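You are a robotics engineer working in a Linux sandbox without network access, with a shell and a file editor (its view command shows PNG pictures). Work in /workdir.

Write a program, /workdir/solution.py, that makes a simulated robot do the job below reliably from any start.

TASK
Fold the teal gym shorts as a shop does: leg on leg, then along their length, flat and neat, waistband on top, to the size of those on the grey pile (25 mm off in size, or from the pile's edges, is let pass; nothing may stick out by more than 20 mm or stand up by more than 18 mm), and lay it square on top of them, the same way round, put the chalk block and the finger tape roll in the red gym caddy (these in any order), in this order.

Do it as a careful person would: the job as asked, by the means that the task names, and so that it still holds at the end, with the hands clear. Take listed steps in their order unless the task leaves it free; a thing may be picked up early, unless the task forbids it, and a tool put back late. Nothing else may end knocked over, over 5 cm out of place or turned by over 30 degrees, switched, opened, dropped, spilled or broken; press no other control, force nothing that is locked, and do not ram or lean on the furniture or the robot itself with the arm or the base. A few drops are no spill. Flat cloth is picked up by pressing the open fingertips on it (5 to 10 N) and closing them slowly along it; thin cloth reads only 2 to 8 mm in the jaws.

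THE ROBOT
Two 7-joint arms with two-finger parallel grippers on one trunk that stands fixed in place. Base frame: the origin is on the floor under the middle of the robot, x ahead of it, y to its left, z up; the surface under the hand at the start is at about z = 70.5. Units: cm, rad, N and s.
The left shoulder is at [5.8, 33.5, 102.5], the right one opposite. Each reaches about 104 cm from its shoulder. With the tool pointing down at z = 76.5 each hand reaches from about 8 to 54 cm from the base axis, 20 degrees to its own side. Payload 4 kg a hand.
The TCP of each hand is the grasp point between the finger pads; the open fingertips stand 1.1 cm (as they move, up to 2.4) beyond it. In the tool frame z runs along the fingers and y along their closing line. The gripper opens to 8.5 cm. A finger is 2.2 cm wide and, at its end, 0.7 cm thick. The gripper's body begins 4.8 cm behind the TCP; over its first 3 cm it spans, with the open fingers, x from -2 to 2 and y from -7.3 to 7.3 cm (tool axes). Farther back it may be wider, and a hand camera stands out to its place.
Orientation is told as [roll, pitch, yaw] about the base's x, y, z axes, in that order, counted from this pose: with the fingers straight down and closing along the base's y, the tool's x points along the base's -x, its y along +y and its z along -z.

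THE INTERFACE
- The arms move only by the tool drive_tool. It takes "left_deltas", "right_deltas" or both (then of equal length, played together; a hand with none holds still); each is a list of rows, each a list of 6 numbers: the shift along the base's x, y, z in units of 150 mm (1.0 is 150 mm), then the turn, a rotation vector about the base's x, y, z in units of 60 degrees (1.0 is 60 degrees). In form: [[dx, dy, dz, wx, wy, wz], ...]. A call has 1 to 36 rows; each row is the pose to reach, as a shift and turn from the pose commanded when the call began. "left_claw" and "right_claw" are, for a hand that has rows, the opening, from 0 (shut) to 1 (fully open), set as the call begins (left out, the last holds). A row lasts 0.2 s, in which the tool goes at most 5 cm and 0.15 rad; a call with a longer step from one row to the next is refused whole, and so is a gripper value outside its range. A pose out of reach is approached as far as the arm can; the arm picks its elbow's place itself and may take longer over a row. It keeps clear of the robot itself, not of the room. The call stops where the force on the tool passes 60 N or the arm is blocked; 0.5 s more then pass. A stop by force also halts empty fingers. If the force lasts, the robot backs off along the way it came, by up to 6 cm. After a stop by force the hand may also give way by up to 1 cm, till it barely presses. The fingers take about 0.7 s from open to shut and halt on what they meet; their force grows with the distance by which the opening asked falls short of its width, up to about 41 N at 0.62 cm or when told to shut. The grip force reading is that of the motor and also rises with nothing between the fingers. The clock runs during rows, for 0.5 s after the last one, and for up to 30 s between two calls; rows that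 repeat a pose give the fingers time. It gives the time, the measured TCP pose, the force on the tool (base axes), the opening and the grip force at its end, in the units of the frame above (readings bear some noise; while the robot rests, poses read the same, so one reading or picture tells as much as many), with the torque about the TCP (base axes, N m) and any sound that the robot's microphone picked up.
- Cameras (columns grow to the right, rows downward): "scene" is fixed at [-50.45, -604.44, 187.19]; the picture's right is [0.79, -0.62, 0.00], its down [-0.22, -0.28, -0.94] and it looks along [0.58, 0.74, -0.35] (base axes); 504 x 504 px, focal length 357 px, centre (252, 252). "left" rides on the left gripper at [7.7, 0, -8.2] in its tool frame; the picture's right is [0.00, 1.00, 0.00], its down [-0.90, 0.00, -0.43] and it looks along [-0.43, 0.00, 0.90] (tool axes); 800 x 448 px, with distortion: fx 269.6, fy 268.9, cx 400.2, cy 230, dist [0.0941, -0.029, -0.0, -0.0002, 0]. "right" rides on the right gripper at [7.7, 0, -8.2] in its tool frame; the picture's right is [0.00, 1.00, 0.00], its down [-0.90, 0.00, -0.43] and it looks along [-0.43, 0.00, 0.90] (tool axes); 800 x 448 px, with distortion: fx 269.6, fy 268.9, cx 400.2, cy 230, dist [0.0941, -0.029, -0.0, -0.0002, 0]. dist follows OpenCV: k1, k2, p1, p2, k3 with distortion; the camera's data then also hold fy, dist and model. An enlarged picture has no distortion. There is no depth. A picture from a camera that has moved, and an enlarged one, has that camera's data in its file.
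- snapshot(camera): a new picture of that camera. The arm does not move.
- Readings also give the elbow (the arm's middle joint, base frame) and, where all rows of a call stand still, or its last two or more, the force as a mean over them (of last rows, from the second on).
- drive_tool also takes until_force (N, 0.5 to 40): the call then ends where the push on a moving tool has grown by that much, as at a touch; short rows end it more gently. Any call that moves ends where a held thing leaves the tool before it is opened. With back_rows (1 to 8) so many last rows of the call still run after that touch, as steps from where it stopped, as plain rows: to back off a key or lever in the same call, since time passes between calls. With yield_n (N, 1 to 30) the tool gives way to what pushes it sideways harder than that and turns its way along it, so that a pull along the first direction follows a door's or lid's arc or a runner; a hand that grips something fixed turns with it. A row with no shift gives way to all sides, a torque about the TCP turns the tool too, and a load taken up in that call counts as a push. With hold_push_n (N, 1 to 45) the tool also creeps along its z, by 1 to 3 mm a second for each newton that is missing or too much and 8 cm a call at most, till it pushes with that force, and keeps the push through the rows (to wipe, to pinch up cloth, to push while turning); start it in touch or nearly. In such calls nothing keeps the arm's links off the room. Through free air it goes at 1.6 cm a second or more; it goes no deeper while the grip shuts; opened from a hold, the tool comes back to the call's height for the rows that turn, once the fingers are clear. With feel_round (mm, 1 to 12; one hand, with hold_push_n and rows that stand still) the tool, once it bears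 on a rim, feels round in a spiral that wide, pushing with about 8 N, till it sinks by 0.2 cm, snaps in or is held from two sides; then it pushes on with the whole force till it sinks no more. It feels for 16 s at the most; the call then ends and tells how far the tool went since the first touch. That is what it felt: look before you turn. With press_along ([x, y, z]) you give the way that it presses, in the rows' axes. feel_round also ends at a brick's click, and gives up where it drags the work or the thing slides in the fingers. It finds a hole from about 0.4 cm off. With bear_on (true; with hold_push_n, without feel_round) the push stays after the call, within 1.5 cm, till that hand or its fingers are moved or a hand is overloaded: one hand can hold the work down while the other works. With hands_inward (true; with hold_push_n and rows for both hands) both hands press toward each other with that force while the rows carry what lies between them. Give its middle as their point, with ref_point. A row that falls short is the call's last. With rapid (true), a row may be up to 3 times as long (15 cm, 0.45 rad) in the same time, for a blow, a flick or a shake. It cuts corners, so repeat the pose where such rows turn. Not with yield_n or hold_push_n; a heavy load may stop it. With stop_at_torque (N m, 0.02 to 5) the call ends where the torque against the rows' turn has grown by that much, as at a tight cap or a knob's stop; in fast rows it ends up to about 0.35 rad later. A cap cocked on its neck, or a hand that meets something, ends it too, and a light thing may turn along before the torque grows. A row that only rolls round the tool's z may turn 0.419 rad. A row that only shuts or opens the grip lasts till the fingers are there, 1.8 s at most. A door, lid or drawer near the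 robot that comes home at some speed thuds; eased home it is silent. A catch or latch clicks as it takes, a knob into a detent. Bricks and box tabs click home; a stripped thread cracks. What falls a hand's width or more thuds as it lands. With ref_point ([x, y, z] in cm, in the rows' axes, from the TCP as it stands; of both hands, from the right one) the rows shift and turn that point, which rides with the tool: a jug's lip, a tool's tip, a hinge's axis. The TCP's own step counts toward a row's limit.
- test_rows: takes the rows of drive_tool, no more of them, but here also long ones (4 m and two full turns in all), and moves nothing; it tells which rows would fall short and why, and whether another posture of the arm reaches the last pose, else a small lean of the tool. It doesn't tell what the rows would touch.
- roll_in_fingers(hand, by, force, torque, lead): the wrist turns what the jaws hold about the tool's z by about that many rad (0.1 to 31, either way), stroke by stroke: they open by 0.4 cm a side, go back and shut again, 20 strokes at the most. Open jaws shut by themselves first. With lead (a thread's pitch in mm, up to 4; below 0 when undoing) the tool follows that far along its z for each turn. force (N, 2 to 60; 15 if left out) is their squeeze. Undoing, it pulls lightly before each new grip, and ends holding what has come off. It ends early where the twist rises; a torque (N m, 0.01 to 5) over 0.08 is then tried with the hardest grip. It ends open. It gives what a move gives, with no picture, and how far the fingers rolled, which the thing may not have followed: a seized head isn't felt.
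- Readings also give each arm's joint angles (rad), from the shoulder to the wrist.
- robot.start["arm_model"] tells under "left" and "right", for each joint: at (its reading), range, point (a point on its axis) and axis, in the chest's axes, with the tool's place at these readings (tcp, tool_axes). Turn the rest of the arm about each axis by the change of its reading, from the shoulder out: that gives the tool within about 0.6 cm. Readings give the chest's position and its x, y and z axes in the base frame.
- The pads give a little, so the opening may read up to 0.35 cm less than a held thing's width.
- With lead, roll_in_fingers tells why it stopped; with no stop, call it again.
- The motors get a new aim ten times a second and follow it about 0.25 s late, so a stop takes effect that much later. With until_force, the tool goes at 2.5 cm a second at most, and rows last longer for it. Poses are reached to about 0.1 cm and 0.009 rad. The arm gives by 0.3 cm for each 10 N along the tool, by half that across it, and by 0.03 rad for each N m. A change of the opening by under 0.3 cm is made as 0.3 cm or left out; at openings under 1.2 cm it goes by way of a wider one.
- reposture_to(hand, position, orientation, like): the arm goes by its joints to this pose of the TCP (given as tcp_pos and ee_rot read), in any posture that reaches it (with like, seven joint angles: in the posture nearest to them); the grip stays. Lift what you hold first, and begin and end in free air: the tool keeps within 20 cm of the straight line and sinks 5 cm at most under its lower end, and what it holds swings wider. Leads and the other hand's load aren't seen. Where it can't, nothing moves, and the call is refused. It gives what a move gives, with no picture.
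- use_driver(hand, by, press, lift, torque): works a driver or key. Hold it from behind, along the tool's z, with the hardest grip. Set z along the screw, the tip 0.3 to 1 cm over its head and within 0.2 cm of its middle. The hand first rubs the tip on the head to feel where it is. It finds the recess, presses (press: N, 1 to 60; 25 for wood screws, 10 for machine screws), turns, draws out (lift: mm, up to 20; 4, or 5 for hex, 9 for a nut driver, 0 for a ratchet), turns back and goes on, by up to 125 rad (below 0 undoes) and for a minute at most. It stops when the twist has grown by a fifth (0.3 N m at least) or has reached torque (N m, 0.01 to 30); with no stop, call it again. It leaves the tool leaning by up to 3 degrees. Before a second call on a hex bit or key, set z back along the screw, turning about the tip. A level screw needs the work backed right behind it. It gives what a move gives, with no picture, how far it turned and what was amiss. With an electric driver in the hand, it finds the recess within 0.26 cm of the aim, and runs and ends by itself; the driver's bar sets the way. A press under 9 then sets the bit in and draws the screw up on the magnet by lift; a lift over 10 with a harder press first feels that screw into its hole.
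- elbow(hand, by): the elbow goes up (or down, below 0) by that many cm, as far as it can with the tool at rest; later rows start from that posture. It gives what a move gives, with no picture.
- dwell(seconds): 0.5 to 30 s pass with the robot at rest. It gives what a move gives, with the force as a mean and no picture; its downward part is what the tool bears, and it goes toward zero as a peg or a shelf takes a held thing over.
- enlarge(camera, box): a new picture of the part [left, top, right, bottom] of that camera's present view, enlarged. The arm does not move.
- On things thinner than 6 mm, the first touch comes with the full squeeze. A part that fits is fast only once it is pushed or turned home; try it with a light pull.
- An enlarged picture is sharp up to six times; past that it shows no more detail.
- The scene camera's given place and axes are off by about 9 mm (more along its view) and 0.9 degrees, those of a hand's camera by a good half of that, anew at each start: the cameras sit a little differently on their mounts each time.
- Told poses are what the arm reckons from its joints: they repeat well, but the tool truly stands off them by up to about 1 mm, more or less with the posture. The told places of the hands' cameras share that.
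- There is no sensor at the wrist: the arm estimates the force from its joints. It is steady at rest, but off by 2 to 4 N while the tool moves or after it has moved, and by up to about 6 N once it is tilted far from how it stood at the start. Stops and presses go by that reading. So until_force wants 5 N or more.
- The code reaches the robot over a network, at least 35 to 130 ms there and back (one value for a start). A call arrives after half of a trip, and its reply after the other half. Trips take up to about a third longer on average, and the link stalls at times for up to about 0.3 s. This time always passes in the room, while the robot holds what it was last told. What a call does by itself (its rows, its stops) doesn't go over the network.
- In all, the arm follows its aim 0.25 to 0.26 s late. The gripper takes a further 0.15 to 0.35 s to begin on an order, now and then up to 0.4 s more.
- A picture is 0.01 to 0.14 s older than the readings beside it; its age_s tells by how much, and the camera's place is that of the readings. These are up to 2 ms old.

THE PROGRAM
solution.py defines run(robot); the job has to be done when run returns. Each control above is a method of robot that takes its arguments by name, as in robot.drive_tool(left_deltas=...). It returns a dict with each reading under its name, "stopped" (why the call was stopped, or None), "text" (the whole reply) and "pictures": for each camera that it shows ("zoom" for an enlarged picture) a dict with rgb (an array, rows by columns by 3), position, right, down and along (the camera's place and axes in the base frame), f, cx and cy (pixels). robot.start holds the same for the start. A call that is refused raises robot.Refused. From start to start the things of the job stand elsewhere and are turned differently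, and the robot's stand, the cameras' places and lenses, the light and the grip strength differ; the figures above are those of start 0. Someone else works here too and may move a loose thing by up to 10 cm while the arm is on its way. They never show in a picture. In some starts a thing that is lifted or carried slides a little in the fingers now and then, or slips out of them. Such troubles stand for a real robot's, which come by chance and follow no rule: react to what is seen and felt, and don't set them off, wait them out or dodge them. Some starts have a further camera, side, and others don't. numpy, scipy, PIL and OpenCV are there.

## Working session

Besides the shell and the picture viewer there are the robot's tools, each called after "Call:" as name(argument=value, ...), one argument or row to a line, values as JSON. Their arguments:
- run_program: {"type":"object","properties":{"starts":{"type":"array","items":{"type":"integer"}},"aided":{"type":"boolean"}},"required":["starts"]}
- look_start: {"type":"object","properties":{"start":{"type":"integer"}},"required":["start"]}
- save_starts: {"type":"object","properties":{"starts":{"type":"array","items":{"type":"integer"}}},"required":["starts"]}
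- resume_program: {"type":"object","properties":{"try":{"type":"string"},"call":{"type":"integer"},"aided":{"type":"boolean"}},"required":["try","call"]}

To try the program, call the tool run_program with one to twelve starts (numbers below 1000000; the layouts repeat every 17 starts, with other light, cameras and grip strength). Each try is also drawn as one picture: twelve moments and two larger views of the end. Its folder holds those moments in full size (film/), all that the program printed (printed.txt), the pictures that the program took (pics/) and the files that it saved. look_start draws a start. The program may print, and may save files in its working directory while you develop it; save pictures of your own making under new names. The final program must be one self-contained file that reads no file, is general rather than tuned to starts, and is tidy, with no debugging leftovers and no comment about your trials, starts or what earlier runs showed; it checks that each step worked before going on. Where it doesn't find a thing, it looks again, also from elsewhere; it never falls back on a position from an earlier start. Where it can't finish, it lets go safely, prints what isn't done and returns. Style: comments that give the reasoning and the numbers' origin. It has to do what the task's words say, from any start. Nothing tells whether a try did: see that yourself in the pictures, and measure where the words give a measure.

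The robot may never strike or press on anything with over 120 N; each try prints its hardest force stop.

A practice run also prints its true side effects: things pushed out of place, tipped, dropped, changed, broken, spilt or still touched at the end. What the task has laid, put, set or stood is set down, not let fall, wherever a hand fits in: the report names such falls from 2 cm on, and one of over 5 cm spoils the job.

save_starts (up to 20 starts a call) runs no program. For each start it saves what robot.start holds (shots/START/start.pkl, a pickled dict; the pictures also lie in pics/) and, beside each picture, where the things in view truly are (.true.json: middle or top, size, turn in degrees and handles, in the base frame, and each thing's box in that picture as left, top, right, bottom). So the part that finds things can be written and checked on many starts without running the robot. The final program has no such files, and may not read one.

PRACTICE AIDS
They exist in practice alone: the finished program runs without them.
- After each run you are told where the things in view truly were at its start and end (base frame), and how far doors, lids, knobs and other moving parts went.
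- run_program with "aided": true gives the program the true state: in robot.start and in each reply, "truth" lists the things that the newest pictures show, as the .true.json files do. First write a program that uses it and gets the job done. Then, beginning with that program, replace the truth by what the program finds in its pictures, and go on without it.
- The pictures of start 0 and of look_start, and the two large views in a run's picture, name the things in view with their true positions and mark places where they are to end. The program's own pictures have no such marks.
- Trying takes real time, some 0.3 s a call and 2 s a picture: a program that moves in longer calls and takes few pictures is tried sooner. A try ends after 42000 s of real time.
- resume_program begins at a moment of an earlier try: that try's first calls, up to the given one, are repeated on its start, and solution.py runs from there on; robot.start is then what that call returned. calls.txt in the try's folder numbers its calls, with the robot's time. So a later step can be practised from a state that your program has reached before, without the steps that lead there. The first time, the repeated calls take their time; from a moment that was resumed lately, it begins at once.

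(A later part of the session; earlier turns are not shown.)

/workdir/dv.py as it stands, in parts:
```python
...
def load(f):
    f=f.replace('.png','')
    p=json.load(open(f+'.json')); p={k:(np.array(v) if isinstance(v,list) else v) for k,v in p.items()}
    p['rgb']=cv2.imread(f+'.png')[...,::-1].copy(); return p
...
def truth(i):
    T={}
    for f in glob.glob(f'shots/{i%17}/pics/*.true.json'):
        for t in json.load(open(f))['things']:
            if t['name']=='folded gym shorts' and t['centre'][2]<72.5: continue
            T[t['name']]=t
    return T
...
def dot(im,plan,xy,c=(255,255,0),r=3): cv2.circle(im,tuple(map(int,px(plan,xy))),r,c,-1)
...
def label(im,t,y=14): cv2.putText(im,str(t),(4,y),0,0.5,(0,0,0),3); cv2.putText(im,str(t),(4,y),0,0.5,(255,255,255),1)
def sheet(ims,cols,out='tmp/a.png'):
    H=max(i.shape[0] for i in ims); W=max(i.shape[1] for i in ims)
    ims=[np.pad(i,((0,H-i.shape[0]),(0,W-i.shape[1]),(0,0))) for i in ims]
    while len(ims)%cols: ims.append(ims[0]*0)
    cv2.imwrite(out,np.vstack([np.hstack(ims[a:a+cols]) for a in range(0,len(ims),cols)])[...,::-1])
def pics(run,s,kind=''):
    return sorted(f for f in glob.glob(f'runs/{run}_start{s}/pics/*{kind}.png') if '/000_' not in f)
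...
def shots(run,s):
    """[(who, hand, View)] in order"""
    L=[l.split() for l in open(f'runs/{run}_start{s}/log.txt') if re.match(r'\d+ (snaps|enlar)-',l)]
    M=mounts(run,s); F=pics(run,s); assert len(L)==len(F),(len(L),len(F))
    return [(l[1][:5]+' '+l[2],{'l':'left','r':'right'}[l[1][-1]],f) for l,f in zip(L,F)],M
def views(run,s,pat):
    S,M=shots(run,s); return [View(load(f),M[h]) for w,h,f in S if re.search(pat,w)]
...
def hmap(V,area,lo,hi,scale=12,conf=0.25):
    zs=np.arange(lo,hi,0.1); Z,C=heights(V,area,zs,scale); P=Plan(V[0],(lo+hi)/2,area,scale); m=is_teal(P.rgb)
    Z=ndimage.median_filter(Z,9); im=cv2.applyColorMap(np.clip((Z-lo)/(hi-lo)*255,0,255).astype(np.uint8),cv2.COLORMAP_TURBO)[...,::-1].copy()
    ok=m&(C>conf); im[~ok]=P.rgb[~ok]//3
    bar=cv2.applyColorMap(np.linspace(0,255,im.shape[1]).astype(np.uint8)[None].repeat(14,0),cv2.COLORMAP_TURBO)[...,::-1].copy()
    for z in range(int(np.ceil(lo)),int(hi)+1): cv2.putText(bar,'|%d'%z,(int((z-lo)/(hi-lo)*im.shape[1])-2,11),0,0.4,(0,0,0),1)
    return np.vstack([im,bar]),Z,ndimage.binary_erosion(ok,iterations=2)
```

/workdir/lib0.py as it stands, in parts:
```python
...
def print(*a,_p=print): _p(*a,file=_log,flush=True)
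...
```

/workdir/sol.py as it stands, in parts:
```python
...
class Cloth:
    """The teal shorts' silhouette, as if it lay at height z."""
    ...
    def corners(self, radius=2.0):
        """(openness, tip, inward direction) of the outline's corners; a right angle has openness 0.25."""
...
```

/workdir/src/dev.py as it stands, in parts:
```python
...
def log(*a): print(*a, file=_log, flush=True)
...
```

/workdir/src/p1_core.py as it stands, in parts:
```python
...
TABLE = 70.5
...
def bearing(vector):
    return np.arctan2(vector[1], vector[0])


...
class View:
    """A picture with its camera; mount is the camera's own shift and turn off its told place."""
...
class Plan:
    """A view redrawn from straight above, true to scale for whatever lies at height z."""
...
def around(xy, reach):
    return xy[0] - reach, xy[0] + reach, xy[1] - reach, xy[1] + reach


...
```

View /workdir/tmp/a.png

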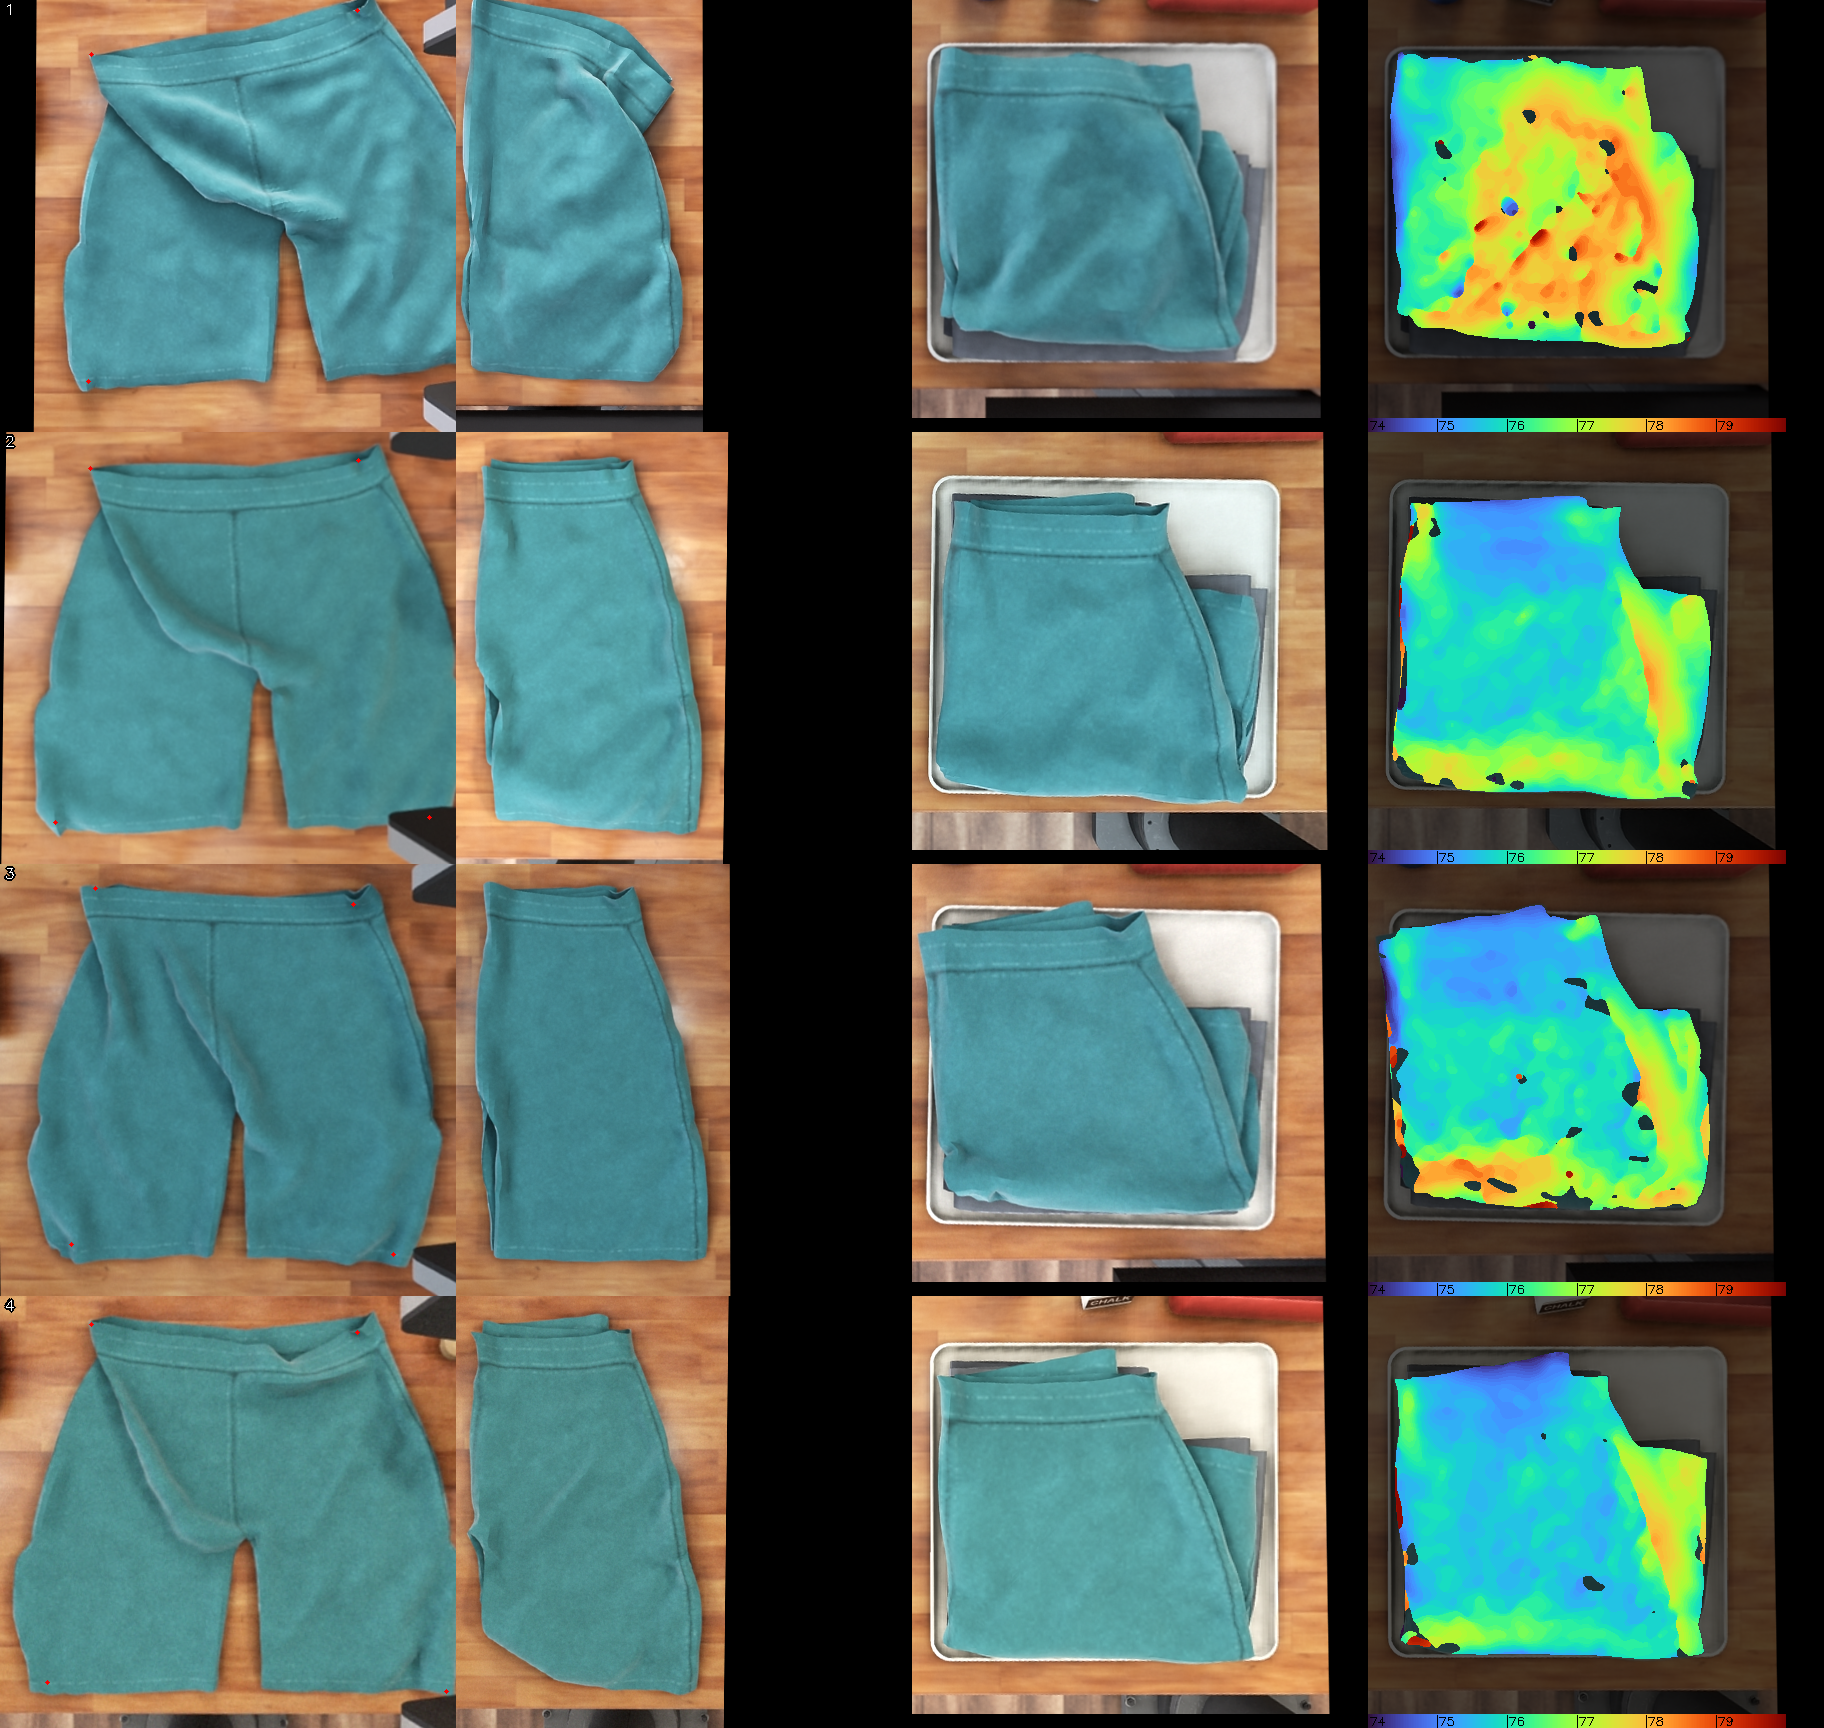

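```bash
cd /workdir; cat > t3.py <<'E'
from dv import *
import ast,sys
run=sys.argv[1]; ims=[]
for s in map(int,sys.argv[2:]):
    V=views(run,s,'enlar dev_stereo:.*<dev_measure')
    L=[l.split() for l in open(f'runs/{run}_start{s}/log.txt') if l.startswith('== view_lane')]
    own=np.array(ast.literal_eval(L[0][2])); c=own[2:].mean(0); area=(c[0]-50,c[0]+4,c[1]-31,c[1]+28)
    ims.append(hmap(V[:2],area,70,75,8)[0]); label(ims[-1],s)
    own=np.array(ast.literal_eval(L[1][2])); c=own[2:].mean(0); area=(c[0]-50,c[0]+4,c[1]-18,c[1]+20)
    ims.append(hmap(V[2:4],area,70,75,8)[0])
sheet(ims[::2]+ims[1::2],len(ims)//2)
E
python3 t3.py 013 2 3 4; grep -n "lay_open\|draw_taut" runs/013_start1/log.txt | cut -c1-330 | head -8; grep -n "REL hang" runs/013_start[0579]/log.txt | cut -c1-120
```

```text
43:33 drive lay_open:701<dev_main:962 t=43 L[ 36. -2.1 122.4] w0.15 g45 F[ 1 -3 -1] q[ 0.6 0.3 -0.3 1. -0. 1.7 0.7] R[ 35.9 -32.2 122.4] w0.30 g45 F[ 1 2 -3] q[-1. 0. -0.9 1.3 -0.2 1.9 1.7]
44:34 drive draw_taut:627<lay_open:702 t=44 L[ 36. -0.4 122.3] w0.15 g45 F[ 1 -3 1] q[ 0.6 0.2 -0.3 1. -0.1 1.7 0.7] R[ 36. -33.8 122.4] w0.30 g45 F[ 1 3 -2] q[-1. 0.1 -0.9 1.3 -0.2 1.9 1.7] STOP stopped in row 6 (left hand): the force on the tool changed by as much
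45:  >> draw_taut (np.float64(32.432115867489266), True)
46:35 drive lay_open:707<dev_main:962 t=50 L[73.5 -0.6 74.3] w0.15 g44 F[ 2 -3 1] q[ 0.3 1.2 -0.2 0.9 0. 0.7 1.2] R[ 74. -33.4 74.3] w0.30 g45 F[ 0 1 -1] q[-0.3 1.3 -0.6 0.7 0.4 1.2 1.5]
47:36 drive lay_open:709<dev_main:962 t=52 L[73.5 -0.6 74.3] w3.96 g0 F[2 0 0] q[ 0.3 1.2 -0.2 0.9 0. 0.7 1.2] R[ 74. -33.5 74.2] w3.96 g0 F[ 0 1 -2] q[-0.3 1.3 -0.6 0.7 0.4 1.2 1.5]
48:== lay_open [[31.3,-41.0,70.7],[28.7,5.2,71.2],[72.2,0.1,71.9],[74.2,-32.8,72.1]] [72.5,-17.1,71.0] 0.88 74.0 [[72.2,0.1,71.9],[28.1,5.7,72.3],[29.7,-43.5,71.1],[74.9,-36.1,71.7]]
67:51 drive draw_taut:627<leg_on_leg:728 t=76 L[ 36.3 -26.4 101.7] w0.37 g45 F[ 5 -2 -3] q[ 1.1 0.7 -0.1 0.9 0.1 1.3 -1.1] R[ 71.5 -27.2 101.4] w0.67 g35 F[-4 0 -2] q[-0.1 1. -0.9 0.6 0.7 1.7 2.8]
68:  >> draw_taut (np.float64(35.114033202470054), False)
runs/013_start0/log.txt:26:REL hang [-1.08  0.29 -0.64] w 0.26 B [-11.08   6.99 -32.14] 34.7 abs [26.8, -14.0, 92.9] [37
runs/013_start0/log.txt:29:REL hang [-1.08  0.29 -0.64] w 0.26 B [-12.38   4.99 -32.04] 34.7 abs [25.5, -16.0, 93.0] [37
runs/013_start0/log.txt:32:REL hang [-1.08  0.29 -0.64] w 0.26 B [-11.78   6.39 -32.04] 34.7 abs [26.1, -14.6, 93.0] [37
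runs/013_start0/log.txt:35:REL hang [-1.08  0.29 -0.64] w 0.26 B [-12.38   5.59 -31.94] 34.7 abs [25.5, -15.4, 93.1] [37
runs/013_start0/log.txt:38:REL hang [-1.08  0.29 -0.64] w 0.26 B [-12.38   5.69 -31.94] 34.7 abs [25.5, -15.3, 93.1] [37
runs/013_start5/log.txt:26:REL hang [-0.93 -0.   -0.67] w 0.27 B [ -5.93  10.   -32.57] 34.6 abs [31.4, 4.2, 93.9] [37.3
runs/013_start5/log.txt:29:REL hang [-0.93 -0.   -0.67] w 0.27 B [ -9.43   7.9  -32.37] 34.6 abs [27.9, 2.1, 94.1] [37.3
runs/013_start5/log.txt:32:REL hang [-0.93 -0.   -0.67] w 0.27 B [ -7.93   9.5  -32.37] 34.7 abs [29.4, 3.7, 94.1] [37.3
runs/013_start5/log.txt:35:REL hang [-0.93 -0.   -0.67] w 0.27 B [ -9.43   8.4  -32.27] 34.7 abs [27.9, 2.6, 94.2] [37.3
runs/013_start5/log.txt:38:REL hang [-0.93 -0.   -0.67] w 0.27 B [ -8.03   9.3  -32.37] 34.6 abs [29.3, 3.5, 94.1] [37.3
runs/013_start7/log.txt:26:REL hang [-0.5   0.21 -1.06] w 0.28 B [-14.7    5.31 -30.46] 34.2 abs [22.5, 2.9, 95.8] [37.2
runs/013_start7/log.txt:29:REL hang [-0.6   0.21 -1.06] w 0.28 B [-15.4    3.11 -30.36] 34.2 abs [21.8, 0.7, 95.9] [37.2
runs/013_start7/log.txt:32:REL hang [-0.6   0.21 -1.06] w 0.28 B [-15.4    3.11 -30.36] 34.2 abs [21.8, 0.7, 95.9] [37.2
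runs/013_start9/log.txt:26:REL hang [-0.54  0.18 -0.96] w 0.27 B [-15.04   2.18 -30.46] 34.0 abs [22.2, -8.7, 96.0] [37.
runs/013_start9/log.txt:29:REL hang [-0.54  0.18 -0.96] w 0.27 B [-14.84   2.78 -30.46] 34.0 abs [22.4, -8.1, 96.0] [37.
runs/013_start9/log.txt:32:REL hang [-0.54  0.18 -0.96] w 0.27 B [-14.74   3.68 -30.46] 34.0 abs [22.5, -7.2, 96.0] [37.
runs/013_start9/log.txt:35:REL hang [-0.54  0.18 -0.96] w 0.27 B [-14.84   3.48 -30.46] 34.1 abs [22.4, -7.4, 96.0] [37.
```

View /workdir/tmp/a.png

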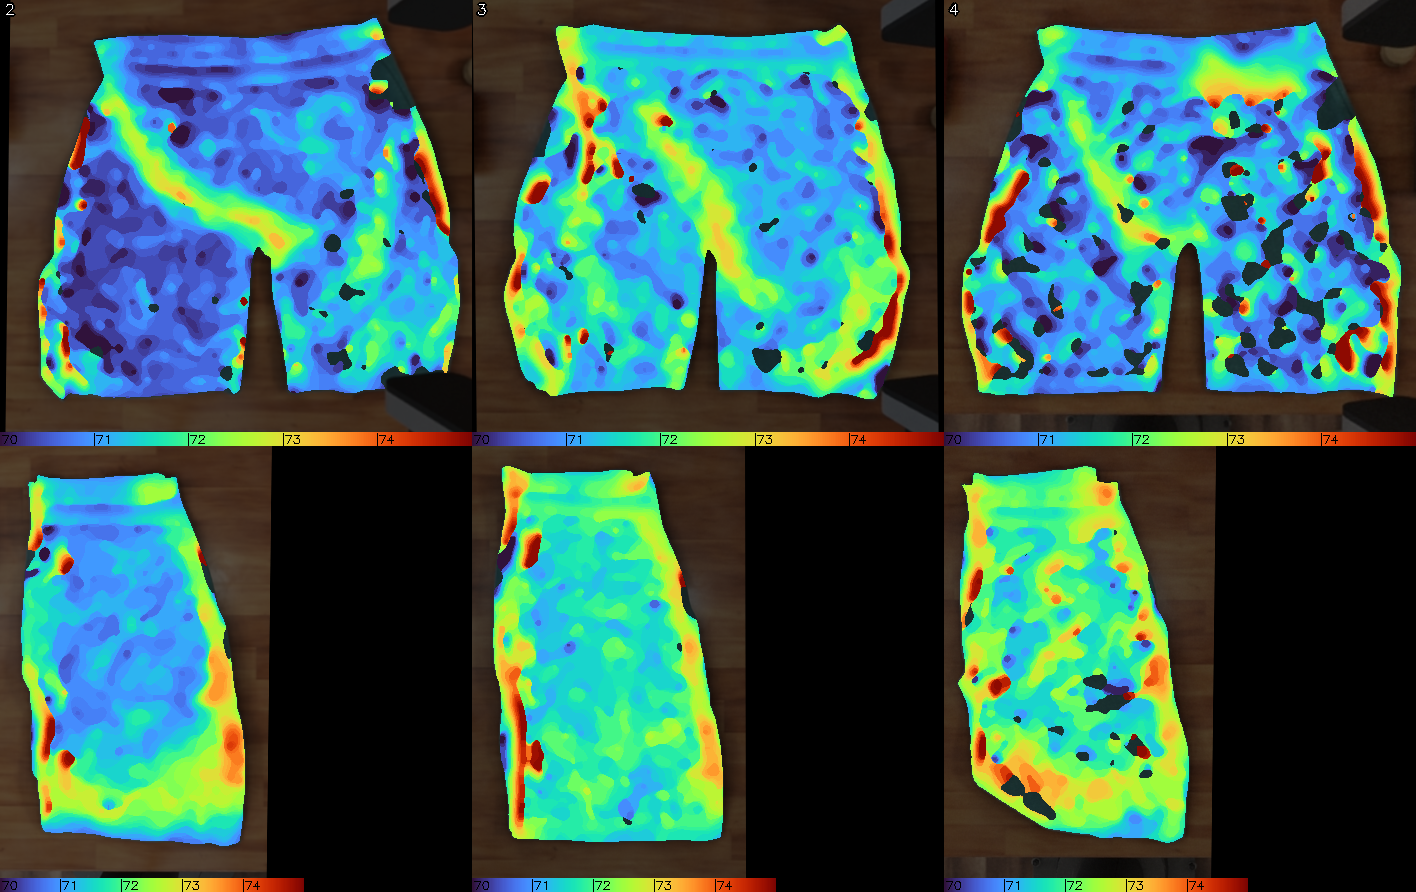

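```bash
cd /workdir; cat > t4.py <<'E'
from dv import *
ims=[]
v=views('013',4,'search:.*<fold_onto')[0]; C=truth(4)['folded gym shorts']['centre']; print(truth(4)['folded gym shorts'])
ims.append(Plan(v,74,around(C,18),16).rgb)
V=views('013',4,'enlar dev_stereo:.*<dev_main'); ims.append(Plan(V[0],76,around(C,18),16).rgb)
a=np.hstack(ims); b=[]
for s in (2,4):
    im=load(pics('013',s)[-1])['rgb'][40:300,170:630]; b.append(cv2.resize(im,(576,326)))
sheet([a,np.hstack(b)],1)
E
python3 t4.py; grep "^== view_lane" runs/013_start1/log.txt | head -1; grep -A3 "^== lay_open" runs/013_start1/log.txt | cut -c1-200 | tail -3; cat shots/4/pics/000_right.true.json | python3 -c "
import json,sys
d=json.load(sys.stdin); print([k for k in d]); print([t for t in d['things'] if 'teal' in t['name']])"
```

```text
{'name': 'folded gym shorts', 'centre': [47.8, 43.5, 73.3], 'size': [31.7, 27.8, 1.6], 'yaw': -89.0, 'tilt': 0, 'foot_top_z': [72.5, 74.1], 'box': [97, 133, 351, 310]}
== view_lane [[32.6,-42.0,70.7],[28.7,5.2,71.2],[69.6,4.8,71.4],[75.0,-28.5,72.4]] [70.7,-12.4,71.0] 0.85 74.5 [[69.6,4.8,71.4],[28.0,5.8,72.2],[31.5,-44.6,71.2],[77.1,-30.0,72.6]]
37 drive view_lane:596<dev_measure:933 t=56 L[ 36.3 42.5 110. ] w3.96 g0 F[ 1 -3 0] q[-0.1 0. 0.3 1.7 -0. 1.5 0.3] R[ 52. -23.1 119.1] w3.96 g0 F[-2 0 -3] q[-0.4 0.5 -0.8 0.9 0.1 1.8 1.2]
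38 drive view_lane:597<dev_measure:933 t=58 L[ 36.3 42.5 110. ] w8.51 g0 F[ 1 -2 0] q[-0.1 0. 0.3 1.7 -0. 1.5 0.3] R[ 52. -23.1 119.1] w8.51 g0 F[-2 0 -3] q[-0.4 0.5 -0.8 0.9 0.1 1.8 1.2]
39 snaps-r view_lane:600<dev_measure:933
['time_s', 'things']
[{'name': 'teal gym shorts', 'centre': [55.5, -2.3, 74.0], 'corners': [[60.4, 9.8, 70.7], [47.6, 9.6, 70.9], [51.5, -13.8, 70.6], [64.5, -9.2, 74.8]], 'top_z': 82.7, 'own_corners': [[60.4, -3.4, 70.6], [59.9, 8.4, 70.6], [48.8, 9.6, 71.0], [46.5, -5.2, 70.7]], 'lies_open': 0.18, 'neck': [53.4, 5.4, 70.6], 'box': [376, 144, 529, 275]}]
```

View /workdir/tmp/a.png

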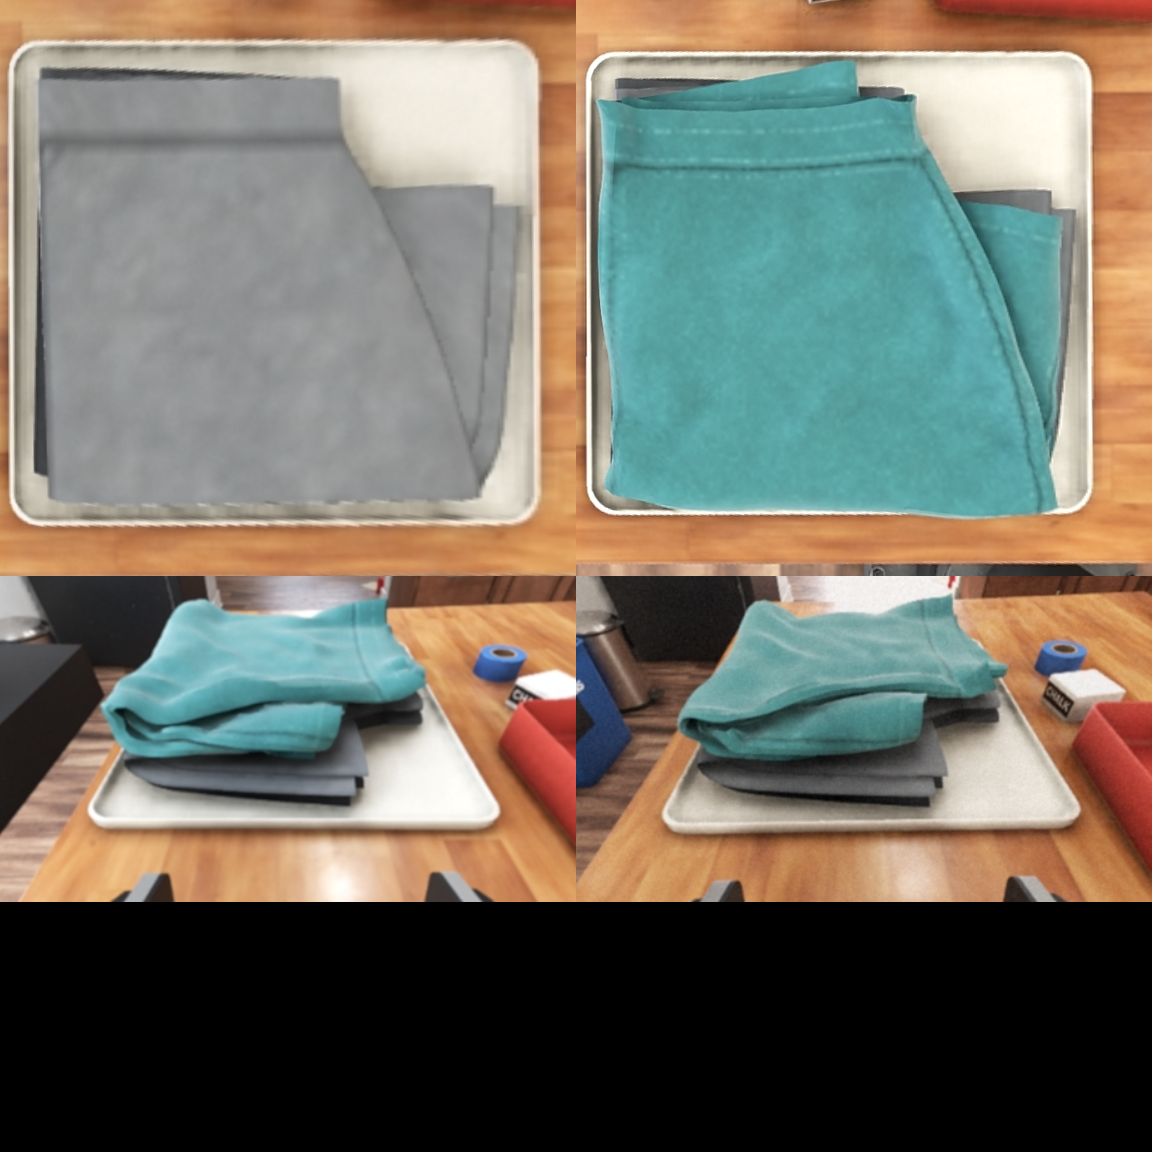

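```bash
cd /workdir; cat > t5.py <<'E'
from dv import *
import ast,sys
run=sys.argv[1]; ims=[]
for s in map(int,sys.argv[2:]):
    L=[l for l in open(f'runs/{run}_start{s}/log.txt') if l.startswith('REL hang')]
    B,T=ast.literal_eval('['+L[-1].split('abs')[1].strip().replace('] [','],[')+']'); B=np.array(B);T=np.array(T)
    S,M=shots(run,s); S=[x for x in S if x[1]=='right' and x[0].startswith('snaps dev_main')]
    v=View(load(S[len(L)][2]),M['right']); P=Plan(v,B[2],around(T,22),7); im=P.rgb.copy(); dot(im,P,B,(255,0,0),2); dot(im,P,T,(255,255,0),2); label(im,s); ims.append(im)
sheet(ims,6)
E
python3 t5.py 013 0 1 2 3 4 5 6 7 8 9 10 11
```

```text
(no output)
```

View /workdir/tmp/a.png

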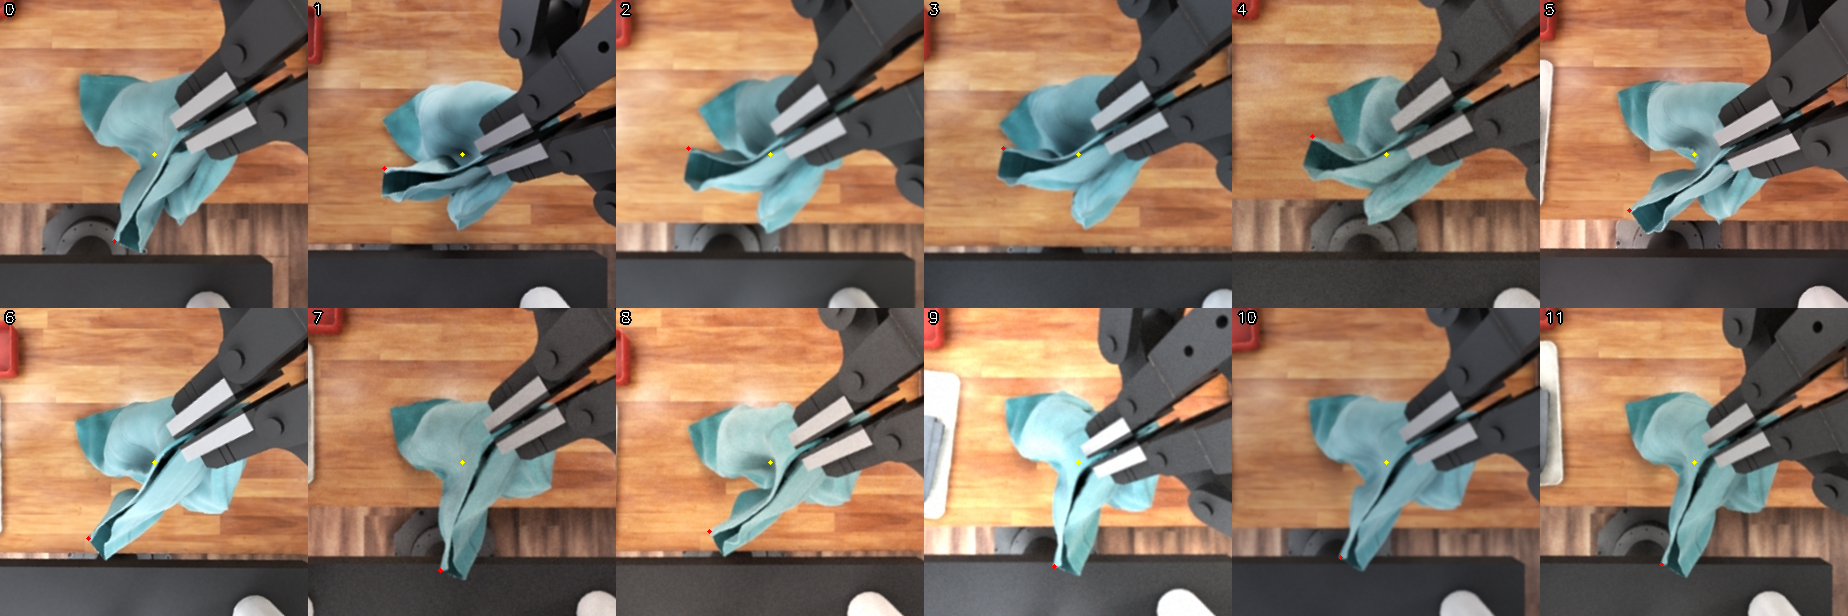

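```bash
cd /workdir; cat > t6.py <<'E'
from dv import *
for s in range(12):
    v=views('013',s,'snaps dev_main')[0]; A=np.array(truth(s)['teal gym shorts']['own_corners'][3]); T=A[:2]+[-1.2,-.7]
    h=Cloth(v,TABLE+1.0,scale=8)
    print(s,h.cut_off,h.area.__round__(),[(round(o,2),(tip-T).round(1).tolist(),round(np.degrees(bearing(i)))) for o,tip,i in h.corners() if tip[0]<h.centre[0]-4 and i[0]>.3])
E
python3 t6.py; grep -n "pick\|stow" runs/010_start3/log.txt | grep drive | cut -c1-170 | sed -n 2,22p
```

```text
0 False 474 [(np.float64(0.31), [0.1, 0.1], 7), (np.float64(0.38), [5.6, -7.1], 37), (np.float64(0.41), [-1.3, 9.5], -6), (np.float64(0.41), [2.1, 15.3], -34)]
1 False 467 [(np.float64(0.32), [0.2, -0.1], 15), (np.float64(0.38), [5.7, -7.2], 43), (np.float64(0.41), [2.1, 15.3], -35)]
2 False 463 [(np.float64(0.31), [0.2, -0.1], 11), (np.float64(0.38), [5.6, -7.1], 35), (np.float64(0.41), [2.2, 15.2], -37), (np.float64(0.42), [-1.2, 9.4], -8)]
3 False 478 [(np.float64(0.33), [0.3, 0.0], 12), (np.float64(0.38), [5.7, -7.1], 38), (np.float64(0.41), [2.3, 15.5], -37)]
4 False 470 [(np.float64(0.31), [0.2, 0.0], 11), (np.float64(0.38), [5.7, -7.1], 38), (np.float64(0.41), [2.1, 15.2], -31), (np.float64(0.42), [-1.2, 9.6], -9)]
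5 False 474 [(np.float64(0.32), [0.3, -0.1], 14), (np.float64(0.38), [5.7, -7.1], 37), (np.float64(0.41), [2.2, 15.2], -33), (np.float64(0.42), [-1.0, 9.8], -12)]
6 False 476 [(np.float64(0.31), [0.1, 0.1], 9), (np.float64(0.39), [5.5, -7.0], 35), (np.float64(0.42), [2.2, 15.4], -37), (np.float64(0.42), [-1.2, 9.9], -13)]
7 False 470 [(np.float64(0.32), [0.2, -0.2], 14), (np.float64(0.38), [5.6, -7.0], 35), (np.float64(0.41), [1.8, 14.9], -31), (np.float64(0.41), [-1.4, 9.4], -9)]
8 False 467 [(np.float64(0.33), [0.2, -0.1], 14), (np.float64(0.38), [6.0, -7.5], 53), (np.float64(0.41), [2.0, 15.0], -32), (np.float64(0.41), [-1.3, 9.4], -6)]
9 False 462 [(np.float64(0.33), [0.2, -0.1], 13), (np.float64(0.39), [5.6, -7.1], 37), (np.float64(0.4), [2.0, 15.2], -32), (np.float64(0.41), [-1.3, 9.6], -10)]
10 False 476 [(np.float64(0.32), [0.2, 0.0], 11), (np.float64(0.37), [5.8, -7.4], 47), (np.float64(0.41), [2.2, 15.4], -36)]
11 False 463 [(np.float64(0.31), [0.1, 0.0], 7), (np.float64(0.37), [5.7, -7.5], 47), (np.float64(0.41), [-1.3, 9.1], -2), (np.float64(0.41), [2.0, 14.9], -31)]
43:29 drive pick:810<stow:831 t=41 L[64.7 51.8 80.3] w7.63 g0 F[1 1 0] q[-0.4 1. -0.2 1.1 0.1 1.1 2.3]
46:31 drive pick:814<stow:831 t=42 L[64.6 52. 76.1] w7.63 g0 F[0 0 0] q[-0.4 1. -0.1 1.2 0.1 1. 2.4]
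47:32 drive pick:815<stow:831 t=44 L[64.7 51.9 73.4] w7.63 g0 F[2 0 0] q[-0.4 1.1 -0.1 1.2 0.1 0.9 2.3]
48:33 drive pick:818<stow:831 t=46 L[64.7 52. 73.3] w4.99 g17 F[1 1 0] q[-0.4 1.1 -0.1 1.2 0.1 0.9 2.3]
49:34 drive pick:819<stow:831 t=47 L[64.8 51.9 79.4] w4.99 g17 F[ 1 1 -2] q[-0.4 1. -0.1 1.1 0.1 1. 2.4]
52:36 drive stow:841<dev_main:939 t=49 L[62.8 32.7 79.3] w4.99 g17 F[0 1 0] q[ 0. 0.9 0. 1.4 -0. 0.9 1.6]
55:38 drive stow:842<dev_main:939 t=51 L[62.9 32.6 75.2] w4.99 g17 F[ 2 -1 0] q[ 0. 0.9 0. 1.4 -0. 0.8 1.6]
56:39 drive stow:843<dev_main:939 t=52 L[62.9 32.6 73.7] w4.99 g18 F[ 1 -1 0] q[ 0. 1. 0. 1.4 -0. 0.8 1.6] STOP stopped in row 4 (left hand): the force on the tool change
57:40 drive stow:844<dev_main:939 t=54 L[62.9 32.6 73.7] w6.03 g0 F[ 1 -1 0] q[ 0. 1. 0. 1.4 -0. 0.8 1.6]
58:41 drive stow:845<dev_main:939 t=55 L[62.9 32.7 82.7] w6.03 g0 F[ 1 -1 -1] q[0. 0.8 0. 1.3 0. 1. 1.5]
59:42 drive stow:846<dev_main:939 t=56 L[62.9 32.7 82.7] w8.53 g0 F[ 2 -1 -1] q[0. 0.8 0. 1.3 0. 1. 1.5]
60:43 drive stow:826<dev_main:939 t=57 R[ 50.8 12.4 106. ] w8.53 g0 F[ 1 0 -1] q[ 0.8 0.7 0.1 0.8 -0.1 1.5 2.3]
69:49 drive stow:826<dev_main:940 t=62 R[ 50.9 12.3 106. ] w8.53 g0 F[ 0 0 -1] q[ 0.8 0.7 0.1 0.7 -0.1 1.5 2.3]
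78:55 drive pick:810<stow:831 t=68 L[61.6 62.7 79.8] w7.60 g0 F[ 1 -1 0] q[-0.5 1. 0. 1.1 -0. 1.1 2.1]
81:57 drive pick:814<stow:831 t=70 L[61.7 62.9 75.6] w7.63 g0 F[1 0 0] q[-0.5 1.1 0. 1.1 -0. 1. 2.1]
82:58 drive pick:815<stow:831 t=72 L[61.6 62.7 73.3] w7.63 g0 F[ 1 -1 0] q[-0.5 1.1 0. 1.1 -0. 1. 2.1]
83:59 drive pick:818<stow:831 t=74 L[61.6 62.7 73.3] w4.99 g17 F[ 1 -1 1] q[-0.5 1.1 0. 1.1 -0. 1. 2.1]
84:60 drive pick:819<stow:831 t=75 L[61.6 62.8 79.2] w4.99 g17 F[ 2 0 -1] q[-0.5 1. 0. 1.1 -0. 1.1 2.1]
87:62 drive stow:841<dev_main:940 t=78 L[62.7 44.6 79.3] w4.61 g0 F[ 1 -1 0] q[-0.2 0.9 0. 1.3 -0. 0.9 1.8] STOP stopped in row 8 (left hand): the held thing left the too
```

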